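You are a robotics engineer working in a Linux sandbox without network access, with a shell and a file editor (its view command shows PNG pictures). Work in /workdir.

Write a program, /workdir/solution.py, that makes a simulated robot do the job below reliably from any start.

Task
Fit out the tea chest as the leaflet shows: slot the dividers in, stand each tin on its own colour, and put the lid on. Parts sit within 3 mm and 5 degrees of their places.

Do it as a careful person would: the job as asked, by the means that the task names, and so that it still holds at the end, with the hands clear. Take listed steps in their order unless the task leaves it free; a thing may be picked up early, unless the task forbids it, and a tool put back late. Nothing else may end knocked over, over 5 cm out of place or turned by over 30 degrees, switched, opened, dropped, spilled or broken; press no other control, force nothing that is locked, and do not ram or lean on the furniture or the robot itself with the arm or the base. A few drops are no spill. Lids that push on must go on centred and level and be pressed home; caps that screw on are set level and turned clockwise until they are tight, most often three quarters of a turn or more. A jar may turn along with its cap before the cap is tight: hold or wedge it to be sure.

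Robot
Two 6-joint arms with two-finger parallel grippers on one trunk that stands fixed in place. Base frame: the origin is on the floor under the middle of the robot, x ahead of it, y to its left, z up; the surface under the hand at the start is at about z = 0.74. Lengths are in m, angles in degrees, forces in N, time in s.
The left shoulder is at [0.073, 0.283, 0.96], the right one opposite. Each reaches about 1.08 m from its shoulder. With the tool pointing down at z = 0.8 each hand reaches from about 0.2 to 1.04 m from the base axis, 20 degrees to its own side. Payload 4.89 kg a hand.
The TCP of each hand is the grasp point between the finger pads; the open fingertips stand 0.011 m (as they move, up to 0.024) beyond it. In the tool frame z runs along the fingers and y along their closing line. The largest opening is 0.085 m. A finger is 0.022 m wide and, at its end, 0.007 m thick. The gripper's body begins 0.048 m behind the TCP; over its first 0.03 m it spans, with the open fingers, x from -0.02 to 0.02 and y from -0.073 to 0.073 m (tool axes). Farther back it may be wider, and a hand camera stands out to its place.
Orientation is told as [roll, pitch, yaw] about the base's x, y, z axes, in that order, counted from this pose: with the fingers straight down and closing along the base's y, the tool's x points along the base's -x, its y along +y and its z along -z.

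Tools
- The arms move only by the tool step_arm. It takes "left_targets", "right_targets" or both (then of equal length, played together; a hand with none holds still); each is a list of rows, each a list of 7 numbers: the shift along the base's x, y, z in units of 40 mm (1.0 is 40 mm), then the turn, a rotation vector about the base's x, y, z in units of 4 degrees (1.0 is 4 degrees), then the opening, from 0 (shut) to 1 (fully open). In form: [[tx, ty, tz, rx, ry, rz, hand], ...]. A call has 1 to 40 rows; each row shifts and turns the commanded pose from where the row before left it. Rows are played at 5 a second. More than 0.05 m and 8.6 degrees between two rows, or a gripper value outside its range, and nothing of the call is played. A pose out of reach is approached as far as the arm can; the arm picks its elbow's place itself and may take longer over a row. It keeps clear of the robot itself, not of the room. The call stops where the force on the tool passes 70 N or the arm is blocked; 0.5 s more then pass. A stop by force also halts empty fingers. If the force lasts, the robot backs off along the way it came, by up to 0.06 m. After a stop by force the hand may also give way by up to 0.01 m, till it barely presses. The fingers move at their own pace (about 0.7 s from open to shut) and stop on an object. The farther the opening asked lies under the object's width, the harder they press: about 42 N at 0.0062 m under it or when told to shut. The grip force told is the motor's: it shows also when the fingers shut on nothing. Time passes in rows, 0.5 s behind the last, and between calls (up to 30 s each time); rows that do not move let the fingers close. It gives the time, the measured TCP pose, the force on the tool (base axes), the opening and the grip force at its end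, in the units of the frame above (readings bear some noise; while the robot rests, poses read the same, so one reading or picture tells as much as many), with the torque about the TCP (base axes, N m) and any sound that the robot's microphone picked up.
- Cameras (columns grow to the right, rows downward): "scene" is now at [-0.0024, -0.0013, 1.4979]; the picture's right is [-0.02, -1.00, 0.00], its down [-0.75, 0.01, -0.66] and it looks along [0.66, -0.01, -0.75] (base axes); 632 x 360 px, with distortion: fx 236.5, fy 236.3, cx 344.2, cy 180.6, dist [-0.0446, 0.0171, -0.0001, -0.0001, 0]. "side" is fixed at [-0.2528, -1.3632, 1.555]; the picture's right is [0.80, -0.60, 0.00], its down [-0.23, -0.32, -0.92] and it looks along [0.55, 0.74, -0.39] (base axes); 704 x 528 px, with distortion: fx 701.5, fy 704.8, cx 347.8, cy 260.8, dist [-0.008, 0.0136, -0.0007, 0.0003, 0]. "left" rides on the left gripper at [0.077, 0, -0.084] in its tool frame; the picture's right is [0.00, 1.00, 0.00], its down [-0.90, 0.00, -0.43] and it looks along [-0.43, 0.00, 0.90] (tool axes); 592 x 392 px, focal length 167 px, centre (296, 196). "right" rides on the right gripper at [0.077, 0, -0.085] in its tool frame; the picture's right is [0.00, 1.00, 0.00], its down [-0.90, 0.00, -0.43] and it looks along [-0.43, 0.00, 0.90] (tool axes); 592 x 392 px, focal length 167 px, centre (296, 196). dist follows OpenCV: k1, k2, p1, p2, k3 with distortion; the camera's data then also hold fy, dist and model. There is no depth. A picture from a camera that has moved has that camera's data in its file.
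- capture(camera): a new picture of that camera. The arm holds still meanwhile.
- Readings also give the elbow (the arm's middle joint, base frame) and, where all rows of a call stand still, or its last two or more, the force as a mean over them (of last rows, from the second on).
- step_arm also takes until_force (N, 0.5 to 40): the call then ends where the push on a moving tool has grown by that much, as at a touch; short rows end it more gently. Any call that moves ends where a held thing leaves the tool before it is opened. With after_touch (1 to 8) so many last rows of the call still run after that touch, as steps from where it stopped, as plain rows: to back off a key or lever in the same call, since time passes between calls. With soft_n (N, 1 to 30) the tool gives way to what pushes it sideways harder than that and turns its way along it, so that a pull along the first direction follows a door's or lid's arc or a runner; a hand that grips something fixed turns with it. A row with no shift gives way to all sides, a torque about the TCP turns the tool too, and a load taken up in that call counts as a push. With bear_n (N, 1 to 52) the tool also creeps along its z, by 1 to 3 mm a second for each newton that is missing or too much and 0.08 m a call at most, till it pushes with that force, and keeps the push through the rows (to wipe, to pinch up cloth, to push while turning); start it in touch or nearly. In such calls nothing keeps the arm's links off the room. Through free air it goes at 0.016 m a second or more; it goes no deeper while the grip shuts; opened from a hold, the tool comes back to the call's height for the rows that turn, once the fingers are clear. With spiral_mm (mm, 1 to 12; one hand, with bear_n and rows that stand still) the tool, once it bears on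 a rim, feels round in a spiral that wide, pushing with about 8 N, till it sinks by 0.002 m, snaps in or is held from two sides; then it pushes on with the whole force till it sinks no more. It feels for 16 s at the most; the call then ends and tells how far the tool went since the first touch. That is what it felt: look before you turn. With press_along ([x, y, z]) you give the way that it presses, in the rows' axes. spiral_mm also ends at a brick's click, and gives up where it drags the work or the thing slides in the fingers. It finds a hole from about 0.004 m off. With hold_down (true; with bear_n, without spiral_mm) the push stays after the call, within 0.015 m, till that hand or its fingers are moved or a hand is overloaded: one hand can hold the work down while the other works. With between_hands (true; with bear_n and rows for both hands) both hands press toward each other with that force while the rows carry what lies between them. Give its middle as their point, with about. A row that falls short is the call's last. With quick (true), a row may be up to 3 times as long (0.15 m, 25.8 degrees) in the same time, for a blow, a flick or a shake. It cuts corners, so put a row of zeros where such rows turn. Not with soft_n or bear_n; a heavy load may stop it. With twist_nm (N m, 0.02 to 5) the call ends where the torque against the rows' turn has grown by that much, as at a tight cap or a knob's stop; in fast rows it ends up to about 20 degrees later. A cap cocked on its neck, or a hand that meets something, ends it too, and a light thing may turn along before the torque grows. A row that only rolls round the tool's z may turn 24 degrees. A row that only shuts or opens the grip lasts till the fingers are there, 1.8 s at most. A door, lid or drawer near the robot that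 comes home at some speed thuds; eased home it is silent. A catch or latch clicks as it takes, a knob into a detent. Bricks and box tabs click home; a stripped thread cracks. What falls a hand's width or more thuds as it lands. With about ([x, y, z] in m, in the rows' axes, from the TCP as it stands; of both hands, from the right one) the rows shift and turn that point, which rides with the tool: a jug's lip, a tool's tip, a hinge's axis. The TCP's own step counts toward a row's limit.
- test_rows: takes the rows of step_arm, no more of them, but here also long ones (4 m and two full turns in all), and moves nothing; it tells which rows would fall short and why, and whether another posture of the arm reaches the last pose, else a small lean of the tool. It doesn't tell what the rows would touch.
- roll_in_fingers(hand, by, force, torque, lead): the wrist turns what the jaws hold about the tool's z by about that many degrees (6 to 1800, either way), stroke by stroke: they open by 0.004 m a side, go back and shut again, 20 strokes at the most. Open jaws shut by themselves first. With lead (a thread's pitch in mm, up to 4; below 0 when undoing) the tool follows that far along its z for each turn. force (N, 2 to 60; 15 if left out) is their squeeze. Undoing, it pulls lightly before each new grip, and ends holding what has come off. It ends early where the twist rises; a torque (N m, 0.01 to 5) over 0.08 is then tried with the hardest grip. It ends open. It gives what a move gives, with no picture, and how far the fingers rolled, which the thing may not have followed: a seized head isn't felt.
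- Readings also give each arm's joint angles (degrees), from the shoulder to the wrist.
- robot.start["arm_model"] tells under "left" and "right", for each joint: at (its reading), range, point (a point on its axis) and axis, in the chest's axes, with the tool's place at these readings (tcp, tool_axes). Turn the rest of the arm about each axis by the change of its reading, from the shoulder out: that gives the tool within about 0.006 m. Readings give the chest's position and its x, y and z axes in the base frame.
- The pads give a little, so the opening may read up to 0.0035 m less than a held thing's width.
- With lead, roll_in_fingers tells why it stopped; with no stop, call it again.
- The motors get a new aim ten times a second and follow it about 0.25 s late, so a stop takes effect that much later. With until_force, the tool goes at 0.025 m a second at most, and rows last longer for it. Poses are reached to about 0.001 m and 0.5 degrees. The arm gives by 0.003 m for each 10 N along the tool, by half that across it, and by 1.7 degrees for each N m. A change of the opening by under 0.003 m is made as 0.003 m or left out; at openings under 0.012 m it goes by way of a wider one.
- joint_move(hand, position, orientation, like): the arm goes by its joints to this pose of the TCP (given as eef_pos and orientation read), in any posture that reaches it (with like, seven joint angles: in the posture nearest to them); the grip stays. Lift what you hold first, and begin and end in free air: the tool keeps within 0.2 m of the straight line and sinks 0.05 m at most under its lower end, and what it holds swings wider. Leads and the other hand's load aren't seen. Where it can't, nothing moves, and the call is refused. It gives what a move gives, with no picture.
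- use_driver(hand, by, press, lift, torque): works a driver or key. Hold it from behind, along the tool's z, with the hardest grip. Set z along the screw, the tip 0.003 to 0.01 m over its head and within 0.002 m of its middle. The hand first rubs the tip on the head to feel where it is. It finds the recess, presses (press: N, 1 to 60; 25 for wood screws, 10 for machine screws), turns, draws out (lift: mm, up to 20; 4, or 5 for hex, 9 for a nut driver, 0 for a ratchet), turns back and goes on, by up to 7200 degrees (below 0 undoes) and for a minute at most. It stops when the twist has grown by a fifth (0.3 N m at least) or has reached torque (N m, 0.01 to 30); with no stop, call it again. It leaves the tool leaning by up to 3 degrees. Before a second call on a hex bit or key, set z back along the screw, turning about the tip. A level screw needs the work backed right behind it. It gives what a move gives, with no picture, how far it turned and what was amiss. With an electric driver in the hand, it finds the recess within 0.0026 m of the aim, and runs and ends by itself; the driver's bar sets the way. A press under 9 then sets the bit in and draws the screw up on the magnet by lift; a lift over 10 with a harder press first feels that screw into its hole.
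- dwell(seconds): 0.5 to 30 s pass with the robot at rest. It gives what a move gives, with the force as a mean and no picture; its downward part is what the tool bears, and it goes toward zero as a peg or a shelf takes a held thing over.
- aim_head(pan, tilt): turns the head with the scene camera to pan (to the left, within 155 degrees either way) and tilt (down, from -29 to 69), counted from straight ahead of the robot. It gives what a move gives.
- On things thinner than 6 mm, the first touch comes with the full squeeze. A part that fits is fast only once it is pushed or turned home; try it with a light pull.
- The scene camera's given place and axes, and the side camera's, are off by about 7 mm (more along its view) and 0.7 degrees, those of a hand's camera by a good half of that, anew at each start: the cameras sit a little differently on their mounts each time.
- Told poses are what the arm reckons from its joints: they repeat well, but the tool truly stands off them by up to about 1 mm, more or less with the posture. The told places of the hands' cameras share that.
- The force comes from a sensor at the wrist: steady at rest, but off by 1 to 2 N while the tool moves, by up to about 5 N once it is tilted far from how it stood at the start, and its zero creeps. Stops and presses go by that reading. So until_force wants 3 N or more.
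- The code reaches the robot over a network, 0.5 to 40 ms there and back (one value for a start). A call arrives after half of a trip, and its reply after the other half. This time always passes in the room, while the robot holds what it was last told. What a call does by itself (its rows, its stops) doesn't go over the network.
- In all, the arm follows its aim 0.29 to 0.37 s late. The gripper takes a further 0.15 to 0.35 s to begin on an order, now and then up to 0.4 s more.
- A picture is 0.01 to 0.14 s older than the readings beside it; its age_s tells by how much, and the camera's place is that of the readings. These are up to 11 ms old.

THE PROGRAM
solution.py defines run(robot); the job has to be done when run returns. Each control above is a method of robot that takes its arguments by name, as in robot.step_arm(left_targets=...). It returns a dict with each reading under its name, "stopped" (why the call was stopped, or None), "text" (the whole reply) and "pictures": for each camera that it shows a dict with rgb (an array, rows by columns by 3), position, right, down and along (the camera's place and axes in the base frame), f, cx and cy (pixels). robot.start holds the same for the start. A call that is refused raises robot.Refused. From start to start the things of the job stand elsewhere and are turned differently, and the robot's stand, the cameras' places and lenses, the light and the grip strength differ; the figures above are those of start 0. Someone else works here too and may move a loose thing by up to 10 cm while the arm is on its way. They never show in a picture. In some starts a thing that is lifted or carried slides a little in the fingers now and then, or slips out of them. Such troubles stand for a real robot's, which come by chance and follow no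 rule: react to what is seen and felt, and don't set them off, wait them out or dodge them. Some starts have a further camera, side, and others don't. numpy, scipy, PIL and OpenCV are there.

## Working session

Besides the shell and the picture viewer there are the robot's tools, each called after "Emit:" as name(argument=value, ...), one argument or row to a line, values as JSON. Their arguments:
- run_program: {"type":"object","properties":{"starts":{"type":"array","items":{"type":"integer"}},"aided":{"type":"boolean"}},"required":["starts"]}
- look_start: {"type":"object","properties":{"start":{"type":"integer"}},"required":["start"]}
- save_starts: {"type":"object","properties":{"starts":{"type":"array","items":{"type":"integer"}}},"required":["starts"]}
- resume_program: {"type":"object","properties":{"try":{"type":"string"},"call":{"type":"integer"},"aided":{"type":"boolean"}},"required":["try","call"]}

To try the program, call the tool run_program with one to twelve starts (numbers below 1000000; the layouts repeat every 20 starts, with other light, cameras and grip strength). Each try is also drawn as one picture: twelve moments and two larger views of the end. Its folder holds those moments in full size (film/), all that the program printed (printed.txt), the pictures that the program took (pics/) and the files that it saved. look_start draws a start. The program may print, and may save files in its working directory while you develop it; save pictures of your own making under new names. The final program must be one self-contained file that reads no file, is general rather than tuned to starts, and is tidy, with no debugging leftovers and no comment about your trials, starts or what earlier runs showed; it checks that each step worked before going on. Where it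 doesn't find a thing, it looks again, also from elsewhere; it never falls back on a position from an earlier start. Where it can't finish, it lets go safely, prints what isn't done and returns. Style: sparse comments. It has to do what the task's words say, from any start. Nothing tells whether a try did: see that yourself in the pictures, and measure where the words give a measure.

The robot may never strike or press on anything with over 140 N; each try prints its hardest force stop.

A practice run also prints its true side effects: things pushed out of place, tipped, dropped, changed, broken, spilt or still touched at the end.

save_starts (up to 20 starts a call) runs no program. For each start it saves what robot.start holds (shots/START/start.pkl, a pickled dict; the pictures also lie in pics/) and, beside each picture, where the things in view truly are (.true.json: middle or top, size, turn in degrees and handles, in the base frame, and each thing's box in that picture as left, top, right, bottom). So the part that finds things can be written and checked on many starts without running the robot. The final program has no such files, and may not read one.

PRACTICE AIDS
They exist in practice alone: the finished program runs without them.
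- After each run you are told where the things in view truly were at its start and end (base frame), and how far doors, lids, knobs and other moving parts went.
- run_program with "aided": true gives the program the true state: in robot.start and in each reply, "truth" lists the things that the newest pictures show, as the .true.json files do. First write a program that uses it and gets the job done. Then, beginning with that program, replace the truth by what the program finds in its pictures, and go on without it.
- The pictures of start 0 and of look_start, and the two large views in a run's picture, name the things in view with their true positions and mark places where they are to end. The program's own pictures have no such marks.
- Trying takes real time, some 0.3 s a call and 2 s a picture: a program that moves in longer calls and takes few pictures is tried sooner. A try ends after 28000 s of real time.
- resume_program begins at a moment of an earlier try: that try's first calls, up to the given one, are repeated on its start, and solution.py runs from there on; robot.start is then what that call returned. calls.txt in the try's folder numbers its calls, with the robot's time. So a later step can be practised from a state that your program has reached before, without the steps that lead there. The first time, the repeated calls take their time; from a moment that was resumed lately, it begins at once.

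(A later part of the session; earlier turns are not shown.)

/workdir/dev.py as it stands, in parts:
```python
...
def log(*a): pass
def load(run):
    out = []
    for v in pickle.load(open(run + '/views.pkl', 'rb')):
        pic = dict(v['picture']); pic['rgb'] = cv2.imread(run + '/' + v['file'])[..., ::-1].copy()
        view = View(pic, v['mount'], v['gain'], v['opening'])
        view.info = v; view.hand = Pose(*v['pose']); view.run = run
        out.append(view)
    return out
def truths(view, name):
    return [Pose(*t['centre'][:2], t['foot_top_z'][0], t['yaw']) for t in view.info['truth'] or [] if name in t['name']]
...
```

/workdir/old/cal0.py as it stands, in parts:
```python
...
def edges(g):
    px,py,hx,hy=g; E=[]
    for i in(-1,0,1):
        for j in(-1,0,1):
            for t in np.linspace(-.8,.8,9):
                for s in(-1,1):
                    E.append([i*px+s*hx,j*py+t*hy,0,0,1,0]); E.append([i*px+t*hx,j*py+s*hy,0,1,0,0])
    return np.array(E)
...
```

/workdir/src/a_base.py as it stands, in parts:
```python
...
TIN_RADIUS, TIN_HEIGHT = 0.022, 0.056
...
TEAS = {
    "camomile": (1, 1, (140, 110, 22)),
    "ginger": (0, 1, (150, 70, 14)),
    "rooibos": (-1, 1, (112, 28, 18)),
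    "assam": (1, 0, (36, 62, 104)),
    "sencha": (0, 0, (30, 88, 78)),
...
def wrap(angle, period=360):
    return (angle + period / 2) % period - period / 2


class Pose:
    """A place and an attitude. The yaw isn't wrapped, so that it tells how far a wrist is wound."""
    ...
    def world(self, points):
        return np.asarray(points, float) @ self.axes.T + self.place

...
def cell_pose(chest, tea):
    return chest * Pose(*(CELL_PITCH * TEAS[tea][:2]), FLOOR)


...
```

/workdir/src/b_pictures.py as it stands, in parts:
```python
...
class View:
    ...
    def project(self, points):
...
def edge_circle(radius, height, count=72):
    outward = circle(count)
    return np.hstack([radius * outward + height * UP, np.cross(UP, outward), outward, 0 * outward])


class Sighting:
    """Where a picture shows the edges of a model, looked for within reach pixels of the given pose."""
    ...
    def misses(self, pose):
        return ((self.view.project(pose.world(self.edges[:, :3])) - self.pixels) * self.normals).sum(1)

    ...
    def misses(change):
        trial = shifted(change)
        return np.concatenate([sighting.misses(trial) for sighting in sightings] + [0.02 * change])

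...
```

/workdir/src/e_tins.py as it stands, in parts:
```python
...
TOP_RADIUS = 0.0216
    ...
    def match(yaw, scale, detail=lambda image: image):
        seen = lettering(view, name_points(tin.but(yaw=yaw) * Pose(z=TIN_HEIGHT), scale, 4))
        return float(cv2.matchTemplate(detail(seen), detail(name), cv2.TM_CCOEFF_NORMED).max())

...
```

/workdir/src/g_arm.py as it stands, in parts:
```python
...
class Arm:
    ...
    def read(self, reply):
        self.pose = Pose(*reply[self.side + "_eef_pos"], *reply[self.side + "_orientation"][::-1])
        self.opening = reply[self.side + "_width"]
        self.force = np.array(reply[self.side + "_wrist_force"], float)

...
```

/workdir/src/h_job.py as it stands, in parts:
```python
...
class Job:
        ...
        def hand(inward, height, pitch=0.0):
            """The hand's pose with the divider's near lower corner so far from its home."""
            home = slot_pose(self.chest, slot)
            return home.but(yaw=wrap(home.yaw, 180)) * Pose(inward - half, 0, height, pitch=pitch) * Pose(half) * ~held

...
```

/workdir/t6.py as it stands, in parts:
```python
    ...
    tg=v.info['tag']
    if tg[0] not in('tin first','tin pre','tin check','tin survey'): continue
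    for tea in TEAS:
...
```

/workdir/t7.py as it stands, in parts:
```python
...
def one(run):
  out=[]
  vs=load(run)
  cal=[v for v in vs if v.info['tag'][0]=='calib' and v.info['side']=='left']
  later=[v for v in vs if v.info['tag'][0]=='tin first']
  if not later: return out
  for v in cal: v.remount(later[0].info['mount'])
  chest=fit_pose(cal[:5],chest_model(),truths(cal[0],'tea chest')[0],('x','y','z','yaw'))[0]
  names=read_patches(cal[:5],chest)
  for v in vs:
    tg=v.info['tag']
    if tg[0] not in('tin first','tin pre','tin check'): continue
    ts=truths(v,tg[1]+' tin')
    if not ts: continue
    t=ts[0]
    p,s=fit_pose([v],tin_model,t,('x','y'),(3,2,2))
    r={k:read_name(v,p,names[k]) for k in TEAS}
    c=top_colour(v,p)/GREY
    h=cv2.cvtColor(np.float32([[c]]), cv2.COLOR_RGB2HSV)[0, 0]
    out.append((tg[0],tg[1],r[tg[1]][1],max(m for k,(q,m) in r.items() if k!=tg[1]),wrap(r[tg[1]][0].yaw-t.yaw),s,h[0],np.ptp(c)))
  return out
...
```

View /workdir/v/a.png

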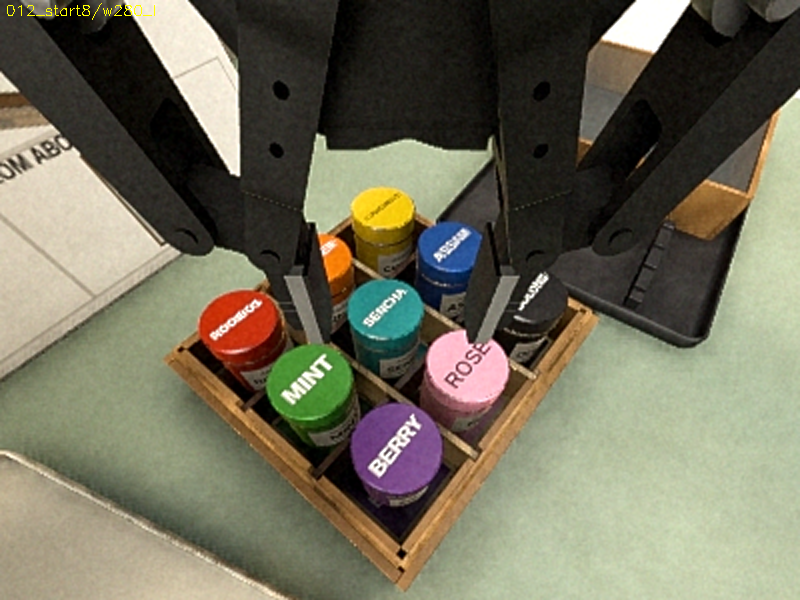

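```bash
cd /workdir && cat > t10.py <<'EOF'
from dev import *
import re
num=lambda s:[float(a) for a in re.findall(r'-?\d+\.\d+',s)]
for run in sys.argv[1:]:
  vs=load(run); L=open(run+'/log.txt').read().split('\n'); print(run)
  byn={v.info['n']:v for v in vs}
  lastc=None
  for i,l in enumerate(L):
    m=re.match(r'\[(\d+) \d+s\] (tin joint|chest|short of home|check \w+) (.*)',l)
    if not m: continue
    n=int(m.group(1)); k=m.group(2)
    if k=='tin joint':
      v=byn[n]; tea=v.info['tag'][1]; t=truths(v,tea+' tin')[0]; e=np.array(num(m.group(3))[:3])-t.place*1000; gy=v.hand.yaw
    if k=='chest' and byn[n].info['tag'][0]=='tin hover':
      v=byn[n]; c=truths(v,'tea chest')[0]; q=num(m.group(3)); cp=Pose(*np.array(q[:3])/1000,q[3]); ce=(cell_pose(cp,tea).place-cell_pose(c,tea).place)*1000; ry=v.hand.yaw
    if k=='short of home' and lastc is None and 'tea' in globals():
      er=[x for x in L[i-4:i] if 'ERR' in x]
      err=er[-1].split('ERR')[1] if er else ''
    if k.startswith('check') and k[6:] in TEAS:
      v=byn[n]; t=truths(v,tea+' tin')[0]; c=truths(v,'tea chest')[0]
      print(' %-8s'%tea,'pick yaw %4.0f err'%gy,e.round(1),'| cell yaw %4.0f err'%ry,ce[:2].round(1),'| final',((t.place-cell_pose(c,tea).place)*1000)[:2].round(1),'ERR',err)
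  del tea
EOF
python3 t10.py runs/012_start5 runs/012_start8 runs/012_start6; grep -h mount runs/012_start[568]/log.txt
```

```text
runs/012_start5
 camomile pick yaw   -0 err [ 0.5 -1.7  0. ] | cell yaw  -12 err [ 2.5 -1. ] | final [ 1.5 -0.6] ERR  0.0 -0.3 -0.0 0.1 0.0 0.0
 ginger   pick yaw  -65 err [ 0.6 -1.5 -0.2] | cell yaw  -26 err [ 2.3 -1.2] | final [-0.5  1. ] ERR  -0.2 0.6 0.0 0.0 0.1 0.0
 rooibos  pick yaw  -45 err [ 0.5 -2.  -0.2] | cell yaw  -18 err [ 1.7 -1.1] | final [ 0.4 -0.5] ERR  0.2 -0.1 0.0 0.1 -0.1 0.1
 assam    pick yaw   55 err [ 0.9 -1.9  0.2] | cell yaw   43 err [ 2.4 -1.4] | final [3.1 0.4] ERR  0.5 0.6 0.0 -0.1 -0.3 0.0
 sencha   pick yaw   10 err [ 1.4 -1.7 -0.3] | cell yaw   48 err [ 1.6 -1.5] | final [ 2. -1.] ERR  0.6 0.1 0.0 -0.2 -0.2 -0.2
 mint     pick yaw    5 err [ 1.  -1.6  0.4] | cell yaw   47 err [ 1.2 -1.8] | final [-0.1 -1.4] ERR  0.2 -0.0 -0.1 -0.2 -0.2 -0.1
 oolong   pick yaw  -35 err [ 0.6 -1.3 -0.4] | cell yaw    3 err [ 2.3 -2. ] | final [ 1.6 -2.5] ERR  0.7 -0.8 -0.0 -0.0 -0.1 -0.2
 rose     pick yaw   55 err [ 0.2 -3.   1.9] | cell yaw   60 err [ 1.8 -1.8] | final [3.5 1. ] ERR  0.6 0.0 0.1 0.1 -0.1 -0.1
 berry    pick yaw  -40 err [ 0.7 -1.4 -0.6] | cell yaw  -18 err [ 1.3 -2.5] | final [-0.5 -1.4] ERR  0.1 -0.1 0.0 -0.1 -0.1 0.1
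runs/012_start8
 camomile pick yaw    0 err [-0.6 -1.7 -1.3] | cell yaw  -43 err [ 0.6 -2. ] | final [ 0.8 -2.3] ERR  -0.2 -0.1 -0.0 0.1 0.1 0.1
 ginger   pick yaw   20 err [-0.3 -1.1 -0.8] | cell yaw   28 err [ 1.1 -1.3] | final [ 2.3 -0.9] ERR  0.4 -0.0 -0.1 0.2 -0.2 0.0
 rooibos  pick yaw  -15 err [-0.2 -0.9 -0.7] | cell yaw  -39 err [ 1.6 -1.4] | final [ 1.8 -1.6] ERR  0.2 -0.0 0.1 0.2 0.1 -0.0
 assam    pick yaw   15 err [-0.1 -1.3 -0.7] | cell yaw  -28 err [ 0.3 -2.1] | final [ 1.5 -2.3] ERR  1.3 -0.4 -0.0 -0.0 0.2 -0.0
 sencha   pick yaw   20 err [-0.7 -1.1 -0.2] | cell yaw   28 err [ 0.6 -0.2] | final [2. 1.] ERR  0.1 0.4 -0.1 -0.0 -0.2 -0.0
 mint     pick yaw  -15 err [-1.  -1.   0.2] | cell yaw  -40 err [ 1.  -1.1] | final [ 1.5 -0.7] ERR  0.1 0.3 0.1 0.1 0.2 0.1
 oolong   pick yaw   -5 err [-0.6 -0.8 -0.9] | cell yaw    3 err [ 0. -1.] | final [ 1.2 -1.4] ERR  0.6 -0.1 0.1 -0.0 -0.0 -0.1
 rose     pick yaw   55 err [-0.9 -2.7  0.3] | cell yaw   29 err [ 0.4 -0.2] | final [2.7 0.9] ERR  0.3 0.2 -0.1 -0.0 -0.0 0.0
 berry    pick yaw   70 err [ 0.  -1.7 -0.8] | cell yaw  -56 err [ 1.1 -1.1] | final [ 3.2 -2.7] ERR  0.8 -0.5 0.1 0.1 0.2 0.0
runs/012_start6
 camomile pick yaw   40 err [ 0.9  0.2 -0.6] | cell yaw   12 err [1.6 0.9] | final [1.8 0.6] ERR  0.4 -0.3 -0.1 0.0 -0.1 -0.1
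 ginger   pick yaw  -65 err [ 1.6  0.1 -0.7] | cell yaw  -41 err [2.1 0.1] | final [ 1.3 -0.1] ERR  -0.6 0.3 0.1 0.2 -0.2 0.0
 rooibos  pick yaw  -35 err [ 0.3  0.  -0.2] | cell yaw  -29 err [2.1 0.1] | final [1.8 0.3] ERR  0.1 0.3 -0.0 0.0 0.1 0.3
 assam    pick yaw   40 err [ 0.1  0.1 -0.4] | cell yaw   12 err [1.7 0.7] | final [1.5 0.7] ERR  0.6 0.1 -0.1 0.1 0.1 0.0
 sencha   pick yaw    0 err [ 0.2  0.  -0.2] | cell yaw  -42 err [1.8 0.3] | final [2. 0.] ERR  0.8 -0.2 -0.1 -0.0 -0.0 -0.0
 mint     pick yaw  -15 err [ 0.6  0.1 -0.1] | cell yaw  -24 err [ 1.5 -0. ] | final [1.5 0.3] ERR  0.3 -0.2 -0.1 0.3 0.1 0.2
 oolong   pick yaw  -20 err [ 0.3  0.3 -0.6] | cell yaw    3 err [1.8 0.7] | final [ 2.2 -0.3] ERR  0.7 -0.4 0.1 -0.0 -0.1 0.1
 rose     pick yaw   60 err [ 0.3 -0.9  0.9] | cell yaw   49 err [1.9 0.9] | final [2.7 1.1] ERR  0.1 -0.1 0.1 0.1 0.1 0.1
 berry    pick yaw  -35 err [ 1.1  0.6 -0.4] | cell yaw  -28 err [2.4 0.5] | final [2.2 0.4] ERR  0.2 -0.3 -0.1 0.3 0.2 0.1
[14 28s] mount [ 0.0013 -0.0013  0.0092  0.084  -0.3859 -0.5978] <623.0 26.1 740.8 | -76.6 0.0 0.0> 0.9617
[28 55s] mount [-0.0031 -0.0003 -0.0008  0.313  -0.1934  0.2356] <621.5 27.5 740.6 | -76.4 0.0 0.0> 0.9469
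[13 25s] mount [-0.0014 -0.0017  0.0092  0.1848 -0.2295 -0.0452] <637.6 -0.4 740.3 | -83.8 0.0 0.0> 0.9628
[29 54s] mount [ 0.0008  0.0007 -0.0026  0.7944  0.3218 -0.6476] <636.7 -1.4 739.7 | -84.7 0.0 0.0> 0.9472
[16 30s] mount [ 0.0029 -0.003  -0.0024  0.2841  0.1624 -0.0875] <645.5 32.7 739.9 | -96.2 0.0 0.0> 0.9549
[32 58s] mount [-0.0043  0.0025 -0.0006  0.0725  0.1448  0.054 ] <645.3 33.6 740.6 | -96.0 0.0 0.0> 0.9665
```

```bash
cd /workdir && cat > t11.py <<'EOF'
from dev import *
import re
num=lambda s:[float(a) for a in re.findall(r'-?\d+\.\d+',s)]
B=[];O=[]
for run in sys.argv[1:]:
  vs=load(run); L=[l for l in open(run+'/log.txt') if '] mount' in l]
  c=truths(vs[0],'tea chest')[0]
  o=[np.array(num(l.split('<')[1])[:3])-c.place*1000 for l in L]; O.append(np.r_[o[0],o[-1]])
  for v in vs:
    tg=v.info['tag']
    if tg[0] not in('tin first','tin survey'): continue
    for tea in TEAS:
      t=truths(v,tea+' tin')
      if not t or t[0].z>.746: continue
      t=t[0]; d=t.place-v.eye
      if np.hypot(*d[:2])>.13 or tg[0]!='tin first': continue
      t=Pose(*t.place+o[0]/1000,np.degrees(np.arctan2(d[1],d[0])))
      S=Sighting(v,edge_circle(TOP_RADIUS,TIN_HEIGHT),t,3); m=S.misses(t)
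      pts=t.world(S.edges[:,:3]); out=S.edges[:,6:9]@t.axes.T
      px=((v.project(pts+1e-3*out)-v.project(pts))*S.normals).sum(1)
      slope=((pts-v.eye)*out).sum(1)/(v.eye[2]-pts[:,2])
      B+=[(a,b) for a,b in zip(slope,-m/px)]
print(np.array(O).round(1),np.mean(O,0).round(2))
B=np.array(B)
for lo in np.arange(-.7,.9,.1):
    k=(B[:,0]>=lo)&(B[:,0]<lo+.1)
    if k.sum()>10: print(round(lo,1),k.sum(),np.percentile(B[k,1],[10,25,50,75,90]).round(2))
EOF
python3 t11.py runs/012_* runs/010_start[0345]
```

```text
[[ 1.2  1.3 -0.2  0.3  0.   0.1]
 [-0.7  0.2  0.7  0.4 -0.4 -0.1]
 [ 0.8  1.5  0.4 -0.3  0.2 -0.2]
 [ 2.  -1.9  0.8  0.5 -0.5  0.6]
 [ 1.6  0.6  0.3  0.7 -0.4 -0.3]
 [ 1.7  0.3  0.3 -0.2  0.1 -0.8]
 [ 0.5 -1.3 -0.1  0.3 -0.4  0.6]
 [-1.7 -0.1  1.   0.  -0.2  0. ]
 [ 0.3 -0.7  0.4 -0.6 -0.1 -0.8]
 [ 0.9 -0.9  0.6 -0.1  0.   0.1]
 [ 0.9  1.3 -0.2 -0.4  0.3 -0.1]
 [ 1.9 -2.1  0.4  0.4 -0.3 -0.1]] [ 0.78 -0.15  0.37  0.08 -0.14 -0.08]
-0.7 254 [-0.57 -0.    0.6   1.46  2.28]
-0.6 286 [-0.74 -0.26  0.2   1.03  1.71]
-0.5 738 [-0.91 -0.38  0.1   0.64  1.26]
-0.4 766 [-0.99 -0.55 -0.03  0.61  1.34]
-0.3 735 [-1.01 -0.48  0.1   0.96  1.52]
-0.2 1613 [-0.56  0.04  0.77  1.3   1.64]
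-0.1 1848 [-0.62 -0.1   0.43  0.88  1.31]
-0.0 1414 [-0.73 -0.36  0.09  0.51  0.89]
0.1 1278 [-0.81 -0.52 -0.09  0.36  0.73]
0.2 1373 [-1.04 -0.66 -0.28  0.13  0.57]
0.3 1790 [-1.29 -0.92 -0.46  0.01  0.46]
0.4 1472 [-1.52 -1.16 -0.65 -0.09  0.36]
0.5 628 [-1.48 -1.12 -0.66 -0.15  0.28]
0.6 714 [-1.55 -1.16 -0.73 -0.31  0.19]
0.7 663 [-1.66 -1.27 -0.82 -0.35  0.01]
0.8 233 [-1.89 -1.47 -1.02 -0.53 -0.15]
```

```bash
cd /workdir && cat > t12.py <<'EOF'
from dev import *
import re
num=lambda s:[float(a) for a in re.findall(r'-?\d+\.\d+',s)]
for run in sys.argv[1:]:
  vs=load(run); L=open(run+'/log.txt').read().split('\n'); out=[]
  byn={v.info['n']:v for v in vs}
  for i,l in enumerate(L):
    m=re.match(r'\[(\d+) \d+s\] (lid|gap|divider) (.*)',l)
    if not m: continue
    n=int(m.group(1)); k=m.group(2)
    if k=='lid' and m.group(3)[0]=='<':
      v=byn[n]; t=truths(v,'lid')[0]; q=num(m.group(3)); out.append('L(%.1f %.1f %.1f s%.2f)'%(q[0]-t.x*1000,q[1]-t.y*1000,wrap(q[3]-t.yaw,180),q[-1]))
    if k=='gap' and abs(float(m.group(3)))<.03: out.append('gap %.1f'%(1000*float(m.group(3))))
    if k=='divider': q=num(m.group(3)); out.append('D%.2f/%.2f'%tuple(q[-2:]))
  print(run[-6:],*out)
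EOF
python3 t12.py runs/012_*; grep -n -A12 "gap -0.01[4-7]" runs/012_start7/log.txt | cut -c1-250 | head -40
```

```text
start1 L(0.6 0.4 0.5 s0.87) D0.98/0.32 L(0.6 0.2 0.5 s0.88) D0.95/0.27 L(0.7 0.3 0.5 s0.90) D1.00/0.53 L(0.9 0.3 0.5 s0.88) D1.00/0.53 gap -15.8 D1.00/0.54 gap -14.9 D1.00/0.54 gap -14.9 D1.00/0.54 gap -14.7 D1.00/0.52 gap -14.6 L(-0.2 0.4 -0.4 s0.87) D1.00/0.50 gap -19.9 L(0.1 0.3 -0.4 s0.83) L(-0.6 0.3 -0.3 s0.92)
start2 L(-0.1 -0.3 0.0 s0.79) D0.97/0.27 L(0.1 -0.6 0.0 s0.80) D0.97/0.21 L(0.0 -0.6 0.0 s0.79) D1.00/0.48 L(0.1 -0.5 0.0 s0.79) D1.00/0.49 gap -16.1 D1.00/0.53 gap -20.0
start4 L(-0.3 0.5 0.0 s0.88) D0.91/0.20 L(-0.5 0.3 0.0 s0.89) D0.91/0.16
start5 L(1.4 0.0 0.6 s0.86) D0.77/0.23 L(1.4 -0.2 0.6 s0.84) D0.79/0.33 L(1.5 0.0 0.6 s0.83) D1.00/0.50 gap -16.0 D1.00/0.53 gap -19.6 L(1.2 0.2 0.7 s0.84) D1.00/0.51 L(1.1 0.4 0.7 s0.84) L(0.2 0.3 0.7 s0.86)
start6 L(-1.4 -2.5 -0.9 s0.77) D0.84/0.22 L(-1.0 -2.4 -0.9 s0.76) D0.80/0.26 L(-1.0 -2.5 -0.9 s0.76) D0.98/0.49 L(-1.2 -2.7 -0.9 s0.74) D1.00/0.46 gap -15.8 D1.00/0.51 gap -20.3 L(-1.0 -1.9 -1.1 s0.79) L(-0.2 -0.3 -1.1 s0.91)
start7 L(0.5 -0.9 0.4 s0.66) D0.98/0.30 L(0.6 -0.9 0.5 s0.67) D0.96/0.23 L(0.2 -0.5 0.4 s0.67) D0.57/0.49 L(0.3 -0.8 0.3 s0.67) D0.73/0.50 L(0.4 -0.8 0.4 s0.66) D0.80/0.42 gap -16.1 D0.93/0.46 gap -15.1 D0.81/0.45 gap -15.5 D1.00/0.44 gap -15.3 D0.91/0.42 gap -15.5 L(0.5 -1.6 0.3 s0.66) D0.85/0.43 gap -20.5 L(0.4 -1.5 0.3 s0.66) L(-0.5 -0.4 0.3 s0.93)
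start8 L(0.4 -1.0 0.4 s0.78) D1.00/0.27 L(0.3 -1.1 0.4 s0.80) D1.00/0.23 L(0.5 -0.8 0.4 s0.80) D1.00/0.56 L(0.5 -1.1 0.5 s0.78) D1.00/0.49 gap -15.7 D1.00/0.53 gap -15.9 D1.00/0.51 gap -19.7 L(0.9 -1.0 0.5 s0.80) L(-0.2 -0.4 0.5 s0.95)
start9 L(1.6 -0.1 0.0 s0.82) D0.73/0.24 L(1.7 0.0 -0.1 s0.82) D0.75/0.25 L(1.6 -0.2 -0.1 s0.82) D1.00/0.49 L(1.7 -0.1 -0.1 s0.81) D1.00/0.49 gap -16.0 D1.00/0.43 gap -20.1 L(1.7 0.1 0.0 s0.84) L(0.6 -0.5 0.1 s0.89)
145:[95 194s] gap -0.0161
146-   96 r 3r [0.7119, -0.156, 0.8099] [-0.2, -0.1, -1.6] w 0.0044 0.1 F [-1.0, -0.4, -0.3] [0.05, -0.14, 0.02] ERR 0.0 -0.1 -0.3 -0.3 -0.1 -0.2
147-   97 r 3r [0.7119, -0.156, 0.8021] [-0.2, -0.1, -1.6] w 0.0044 0.0 F [-0.4, 0.7, 1.5] [-0.11, -0.09, 0.0] ERR 0.0 -0.1 -0.1 -0.3 -0.1 -0.2
148-   98 r 6r [0.7116, -0.1672, 0.8025] [-0.1, -0.1, -1.6] w 0.0041 0.0 F [-0.9, 2.0, 0.5] [-0.09, -0.06, 0.01] ERR -0.0 0.2 0.3 -0.3 -0.1 -0.1
149-      TRUTH glazed lid ([0.709, -0.281, 0.776], -92.0, 0)
150-   99 r 3r [0.7115, -0.1561, 0.8045] [-0.2, -0.1, -1.6] w 0.0044 0.2 F [-0.6, 0.8, 0.9] [-0.12, -0.11, 0.01] ERR -0.4 -0.2 0.3 -0.3 -0.1 -0.2
151-   100 r 3r [0.7119, -0.1557, 0.8181] [-0.2, -0.1, -1.6] w 0.0144 0.0 F [-0.2, 0.1, 0.9] [0.0, -0.05, -0.03] ERR 0.0 0.2 -0.1 -0.3 -0.1 -0.2
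152-[101 201s] divider <711.5 -156.0 743.2 | -1.5 0.0 0.0> 0.9318 0.4589
153-[101 201s] lid beside <708.1 -276.1 743.2 | -91.7 0.0 0.0> 0.5657
154:[101 201s] gap -0.0151
155-   102 r 3r [0.7114, -0.156, 0.8105] [-0.2, -0.1, -1.6] w 0.0048 0.1 F [-0.6, 0.6, 0.1] [-0.1, -0.1, 0.02] ERR -0.1 -0.0 0.3 -0.1 -0.1 -0.2
156-   103 r 3r [0.7115, -0.1559, 0.8021] [-0.2, -0.1, -1.6] w 0.0048 0.1 F [-0.6, 0.2, 1.4] [-0.04, -0.08, 0.02] ERR -0.0 0.1 -0.1 -0.1 -0.1 -0.2
157-   104 r 6r [0.7107, -0.167, 0.8022] [-0.1, -0.1, -1.7] w 0.0044 0.0 F [-1.5, 1.5, 0.6] [-0.12, -0.14, -0.01] ERR -0.5 0.5 0.0 -0.2 -0.1 -0.1
158-   105 r 3r [0.7112, -0.1558, 0.8045] [-0.2, -0.1, -1.7] w 0.0048 0.0 F [0.0, 0.7, 0.2] [-0.11, -0.01, -0.01] ERR -0.3 0.2 0.3 -0.2 -0.1 -0.2
159-   106 r 3r [0.7113, -0.1559, 0.8179] [0.3, -0.1, -1.7] w 0.0137 0.0 F [-0.7, 0.8, 0.7] [-0.12, -0.1, -0.02] ERR -0.2 0.1 -0.3 -0.2 -0.1 0.3
160-[107 208s] divider <711.6 -155.8 743.2 | -1.7 0.0 0.0> 0.8101 0.4499
161-[107 208s] lid beside <708.2 -276.2 743.2 | -91.7 0.0 0.0> 0.5773
162:[107 208s] gap -0.0155
163-   108 r 3r [0.7112, -0.1558, 0.8105] [-0.2, -0.1, -1.7] w 0.0033 0.0 F [-0.4, 1.0, 1.2] [-0.14, -0.06, -0.01] ERR -0.4 0.0 0.3 -0.0 -0.1 -0.2
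164-   109 r 3r [0.7112, -0.1556, 0.8021] [-0.2, -0.1, -1.7] w 0.0033 0.2 F [-0.1, 0.3, 1.5] [-0.06, -0.02, 0.0] ERR -0.4 0.2 -0.1 -0.0 -0.1 -0.2
165-   110 r 6r [0.7107, -0.1668, 0.8021] [-0.2, -0.1, -1.7] w 0.0033 0.1 F [-0.4, 0.4, 0.4] [-0.07, -0.04, 0.02] ERR -0.6 0.5 -0.1 -0.0 -0.1 -0.2
166-   111 r 3r [0.7109, -0.1556, 0.8041] [-0.2, -0.1, -1.7] w 0.0033 0.0 F [-1.0, 0.5, 0.6] [-0.07, -0.17, 0.01] ERR -0.7 0.2 -0.1 -0.0 -0.1 -0.2
167-   112 r 3r [0.7106, -0.1558, 0.8181] [0.3, -0.1, -1.7] w 0.0144 0.2 F [-1.5, 0.5, 0.0] [-0.09, -0.24, 0.01] ERR -1.0 0.0 -0.1 -0.0 -0.1 0.3
168-   113 r 3r [0.7114, -0.1557, 0.8181] [0.3, -0.1, -1.7] w 0.0144 0.1 F [-0.9, 0.4, 0.2] [-0.07, -0.16, 0.0] ERR -0.2 0.1 -0.1 -0.0 -0.1 0.3
169-[114 216s] divider <711.5 -155.9 743.2 | -1.4 0.0 0.0> 1.0 0.4421
170-[114 216s] lid beside <708.1 -276.2 743.2 | -91.7 0.0 0.0> 0.5773
171:[114 216s] gap -0.0153
172-   115 r 3r [0.7116, -0.1554, 0.8101] [0.3, -0.1, -1.7] w 0.0048 0.1 F [-0.5, 0.3, 0.8] [-0.03, -0.08, 0.02] ERR 0.1 0.5 -0.1 -0.3 -0.1 0.3
173-   116 r 3r [0.7115, -0.1553, 0.8018] [0.3, 0.0, -1.7] w 0.0048 0.1 F [-0.3, 0.0, 1.4] [-0.01, -0.06, 0.03] ERR -0.0 0.6 -0.4 -0.3 0.0 0.3
174-   117 r 6r [0.7118, -0.1672, 0.8022] [0.3, -0.1, -1.7] w 0.0048 0.0 F [0.1, 2.0, 1.9] [-0.11, 0.03, 0.01] ERR 0.6 0.1 0.0 -0.3 -0.1 0.3
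175-   118 r 3r [0.7118, -0.1557, 0.8048] [0.3, -0.1, -1.7] w 0.0048 0.1 F [-0.6, -1.1, 0.8] [0.13, -0.12, -0.01] ERR 0.3 0.2 0.6 -0.3 -0.1 0.3
176-   119 r 3r [0.7118, -0.1558, 0.818] [0.3, -0.1, -1.7] w 0.0141 0.0 F [0.3, 0.6, 0.2] [-0.09, 0.02, 0.0] ERR 0.3 0.1 -0.2 -0.3 -0.1 0.3
177-[120 223s] divider <711.6 -155.8 743.2 | -1.5 0.0 0.0> 0.9062 0.4211
178-[120 223s] lid beside <708.1 -276.3 743.2 | -91.7 0.0 0.0> 0.5773
179:[120 223s] gap -0.0155
180-   121 r 3r [0.7116, -0.1558, 0.8102] [0.3, -0.1, -1.7] w 0.0041 0.1 F [-0.4, 0.1, 0.7] [-0.02, -0.06, 0.02] ERR -0.0 0.0 0.0 -0.2 -0.1 0.3
181-   122 r 3r [0.7119, -0.1556, 0.8015] [0.3, 0.0, -1.6] w 0.0041 0.0 F [-0.3, 0.3, 0.5] [-0.04, -0.05, 0.02] ERR 0.3 0.2 -0.7 -0.1 0.0 0.3
182-   123 r 6r [0.711, -0.1674, 0.8024] [0.3, 0.0, -1.7] w 0.0037 0.0 F [-0.5, 0.5, 0.7] [-0.09, -0.08, 0.0] ERR -0.3 -0.1 0.2 -0.2 0.0 0.3
183-   124 r 3r [0.711, -0.1556, 0.8046] [0.3, -0.1, -1.7] w 0.0037 0.0 F [-1.0, -0.1, -0.1] [0.01, -0.17, -0.01] ERR -0.6 0.2 0.4 -0.2 -0.1 0.3
184-[124 229s] SETBACK there is no room beside the short divider
```

```bash
cd /workdir && python3 - <<'EOF'
import json,glob,numpy as np
for s in range(20):
    T={}
    for f in glob.glob(f'shots/{s}/**/*.true.json',recursive=True):
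        d=json.load(open(f)); d=d['things'] if isinstance(d,dict) and 'things' in d else d
        for t in d: T[t['name']]=t
    tins=np.array([t.get('centre',t.get('middle'))[:2] for k,t in T.items() if 'tin' in k])
    oth=[k for k in T if 'tin' not in k and 'divider' not in k]
    c=T['tea chest']['centre']
    print(s,c[:2],T['tea chest']['yaw'],'tins x',tins[:,0].min(),tins[:,0].max(),'y',tins[:,1].min(),tins[:,1].max(),oth if s==0 else '')
EOF
grep -h "\] wall" runs/012*/log.txt; grep -h "\] check (" runs/012_start[157]/log.txt | awk '{print $4,$9,$12,$15}' | tr '\n' ';'; python3 mont.py 2>&1 | tail -3; cat mont.py
```

```text
0 [0.613, -0.015] -172.0 tins x 0.508 0.761 y 0.182 0.356 ['tea chest', 'glazed lid', 'cream tray']
1 [0.65, 0.083] -90.0 tins x 0.549 0.72 y 0.269 0.439 
2 [0.643, 0.003] 172.0 tins x 0.55 0.796 y 0.186 0.372 
3 [0.633, -0.01] -91.0 tins x 0.509 0.735 y 0.143 0.335 
4 [0.541, -0.001] 87.0 tins x 0.508 0.766 y 0.176 0.347 
5 [0.621, 0.028] -77.0 tins x 0.509 0.735 y 0.23 0.387 
6 [0.636, -0.001] -84.0 tins x 0.52 0.688 y 0.211 0.388 
7 [0.685, 0.091] -89.0 tins x 0.643 0.81 y 0.275 0.442 
8 [0.645, 0.034] -96.0 tins x 0.568 0.757 y 0.226 0.416 
9 [0.655, 0.007] -96.0 tins x 0.59 0.778 y 0.187 0.367 
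10 [0.653, 0.104] -93.0 tins x 0.572 0.743 y 0.284 0.465 
11 [0.517, 0.108] -102.0 tins x 0.504 0.698 y 0.294 0.469 
12 [0.57, 0.011] -92.0 tins x 0.553 0.713 y 0.167 0.347 
13 [0.612, -0.02] -99.0 tins x 0.457 0.699 y 0.155 0.353 
14 [0.649, 0.062] -83.0 tins x 0.549 0.714 y 0.261 0.438 
15 [0.664, -0.003] -91.0 tins x 0.506 0.748 y 0.148 0.352 
16 [0.557, -0.012] -89.0 tins x 0.504 0.668 y 0.221 0.385 
17 [0.624, 0.007] -96.0 tins x 0.581 0.755 y 0.209 0.383 
18 [0.617, -0.014] -92.0 tins x 0.502 0.742 y 0.163 0.34 
19 [0.566, -0.002] -87.0 tins x 0.508 0.756 y 0.162 0.336 
[15 31s] wall 0.683 0.1518
[16 33s] wall 0.584 0.1368
[14 29s] wall 0.584 0.1256
[16 33s] wall 0.584 0.1195
[16 31s] wall 0.584 0.1241
[16 32s] wall 0.683 0.128
[19 35s] wall 0.632 0.137
[15 30s] wall 0.584 0.1297
('long', -0.6 -0.1 0.6923;('long', 0.2 0.6 0.72;('long', -0.5 0.0 0.9804;('long', -0.4 0.2 0.7917;('long', -0.2 0.2 0.902;('short', 1.2 0.4 1.0;('long', -0.2 0.1 0.72;('long', 0.0 0.0 0.7843;('short', 0.9 0.3 1.0;('short', -0.2 -0.0 1.0;('long', 0.0 0.1 0.9667;('long', -0.2 0.1 0.9;('long', 0.2 0.2 0.9273;('long', -0.2 0.0 0.8214;('long', 0.1 -0.0 0.9273;('short', 0.8 0.1 1.0;('long', -0.3 0.0 1.0;('long', 0.1 0.1 0.9273;('short', 0.8 0.0 1.0;('short', 0.1 0.1 0.9655;('long', -0.6 0.2 0.8621;('long', -0.4 0.4 0.7857;('long', -0.2 -0.1 0.8182;('long', 0.4 0.8 0.7857;('long', 0.1 0.1 0.8727;('short', -0.3 -0.8 0.6154;('long', -0.1 0.5 0.8571;('long', -0.0 0.0 0.963;('short', 1.4 1.0 0.8077;('short', 0.1 -0.2 0.9643;    out,cols,sc,rot=sys.argv[1],int(sys.argv[2]),float(sys.argv[3]),int(sys.argv[4])
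                    ~~~~~~~~^^^
IndexError: list index out of range
import sys,cv2,numpy as np
# mont.py out cols scale rot files...
out,cols,sc,rot=sys.argv[1],int(sys.argv[2]),float(sys.argv[3]),int(sys.argv[4])
ims=[]
for f in sys.argv[5:]:
    im=cv2.imread(f)
    if rot: im=im[::-1,::-1].copy()
    im=cv2.resize(im,None,fx=sc,fy=sc,interpolation=cv2.INTER_CUBIC if sc>1 else cv2.INTER_AREA)
    cv2.putText(im,f.split('/')[-1][:-4],(5,20),0,.6,(0,255,255),1)
    ims.append(im)
H=max(i.shape[0] for i in ims);W=max(i.shape[1] for i in ims)
ims=[cv2.copyMakeBorder(i,0,H-i.shape[0],0,W-i.shape[1],0) for i in ims]
while len(ims)%cols: ims.append(np.zeros_like(ims[0]))
cv2.imwrite(out,np.vstack([np.hstack(ims[i:i+cols]) for i in range(0,len(ims),cols)]))
```

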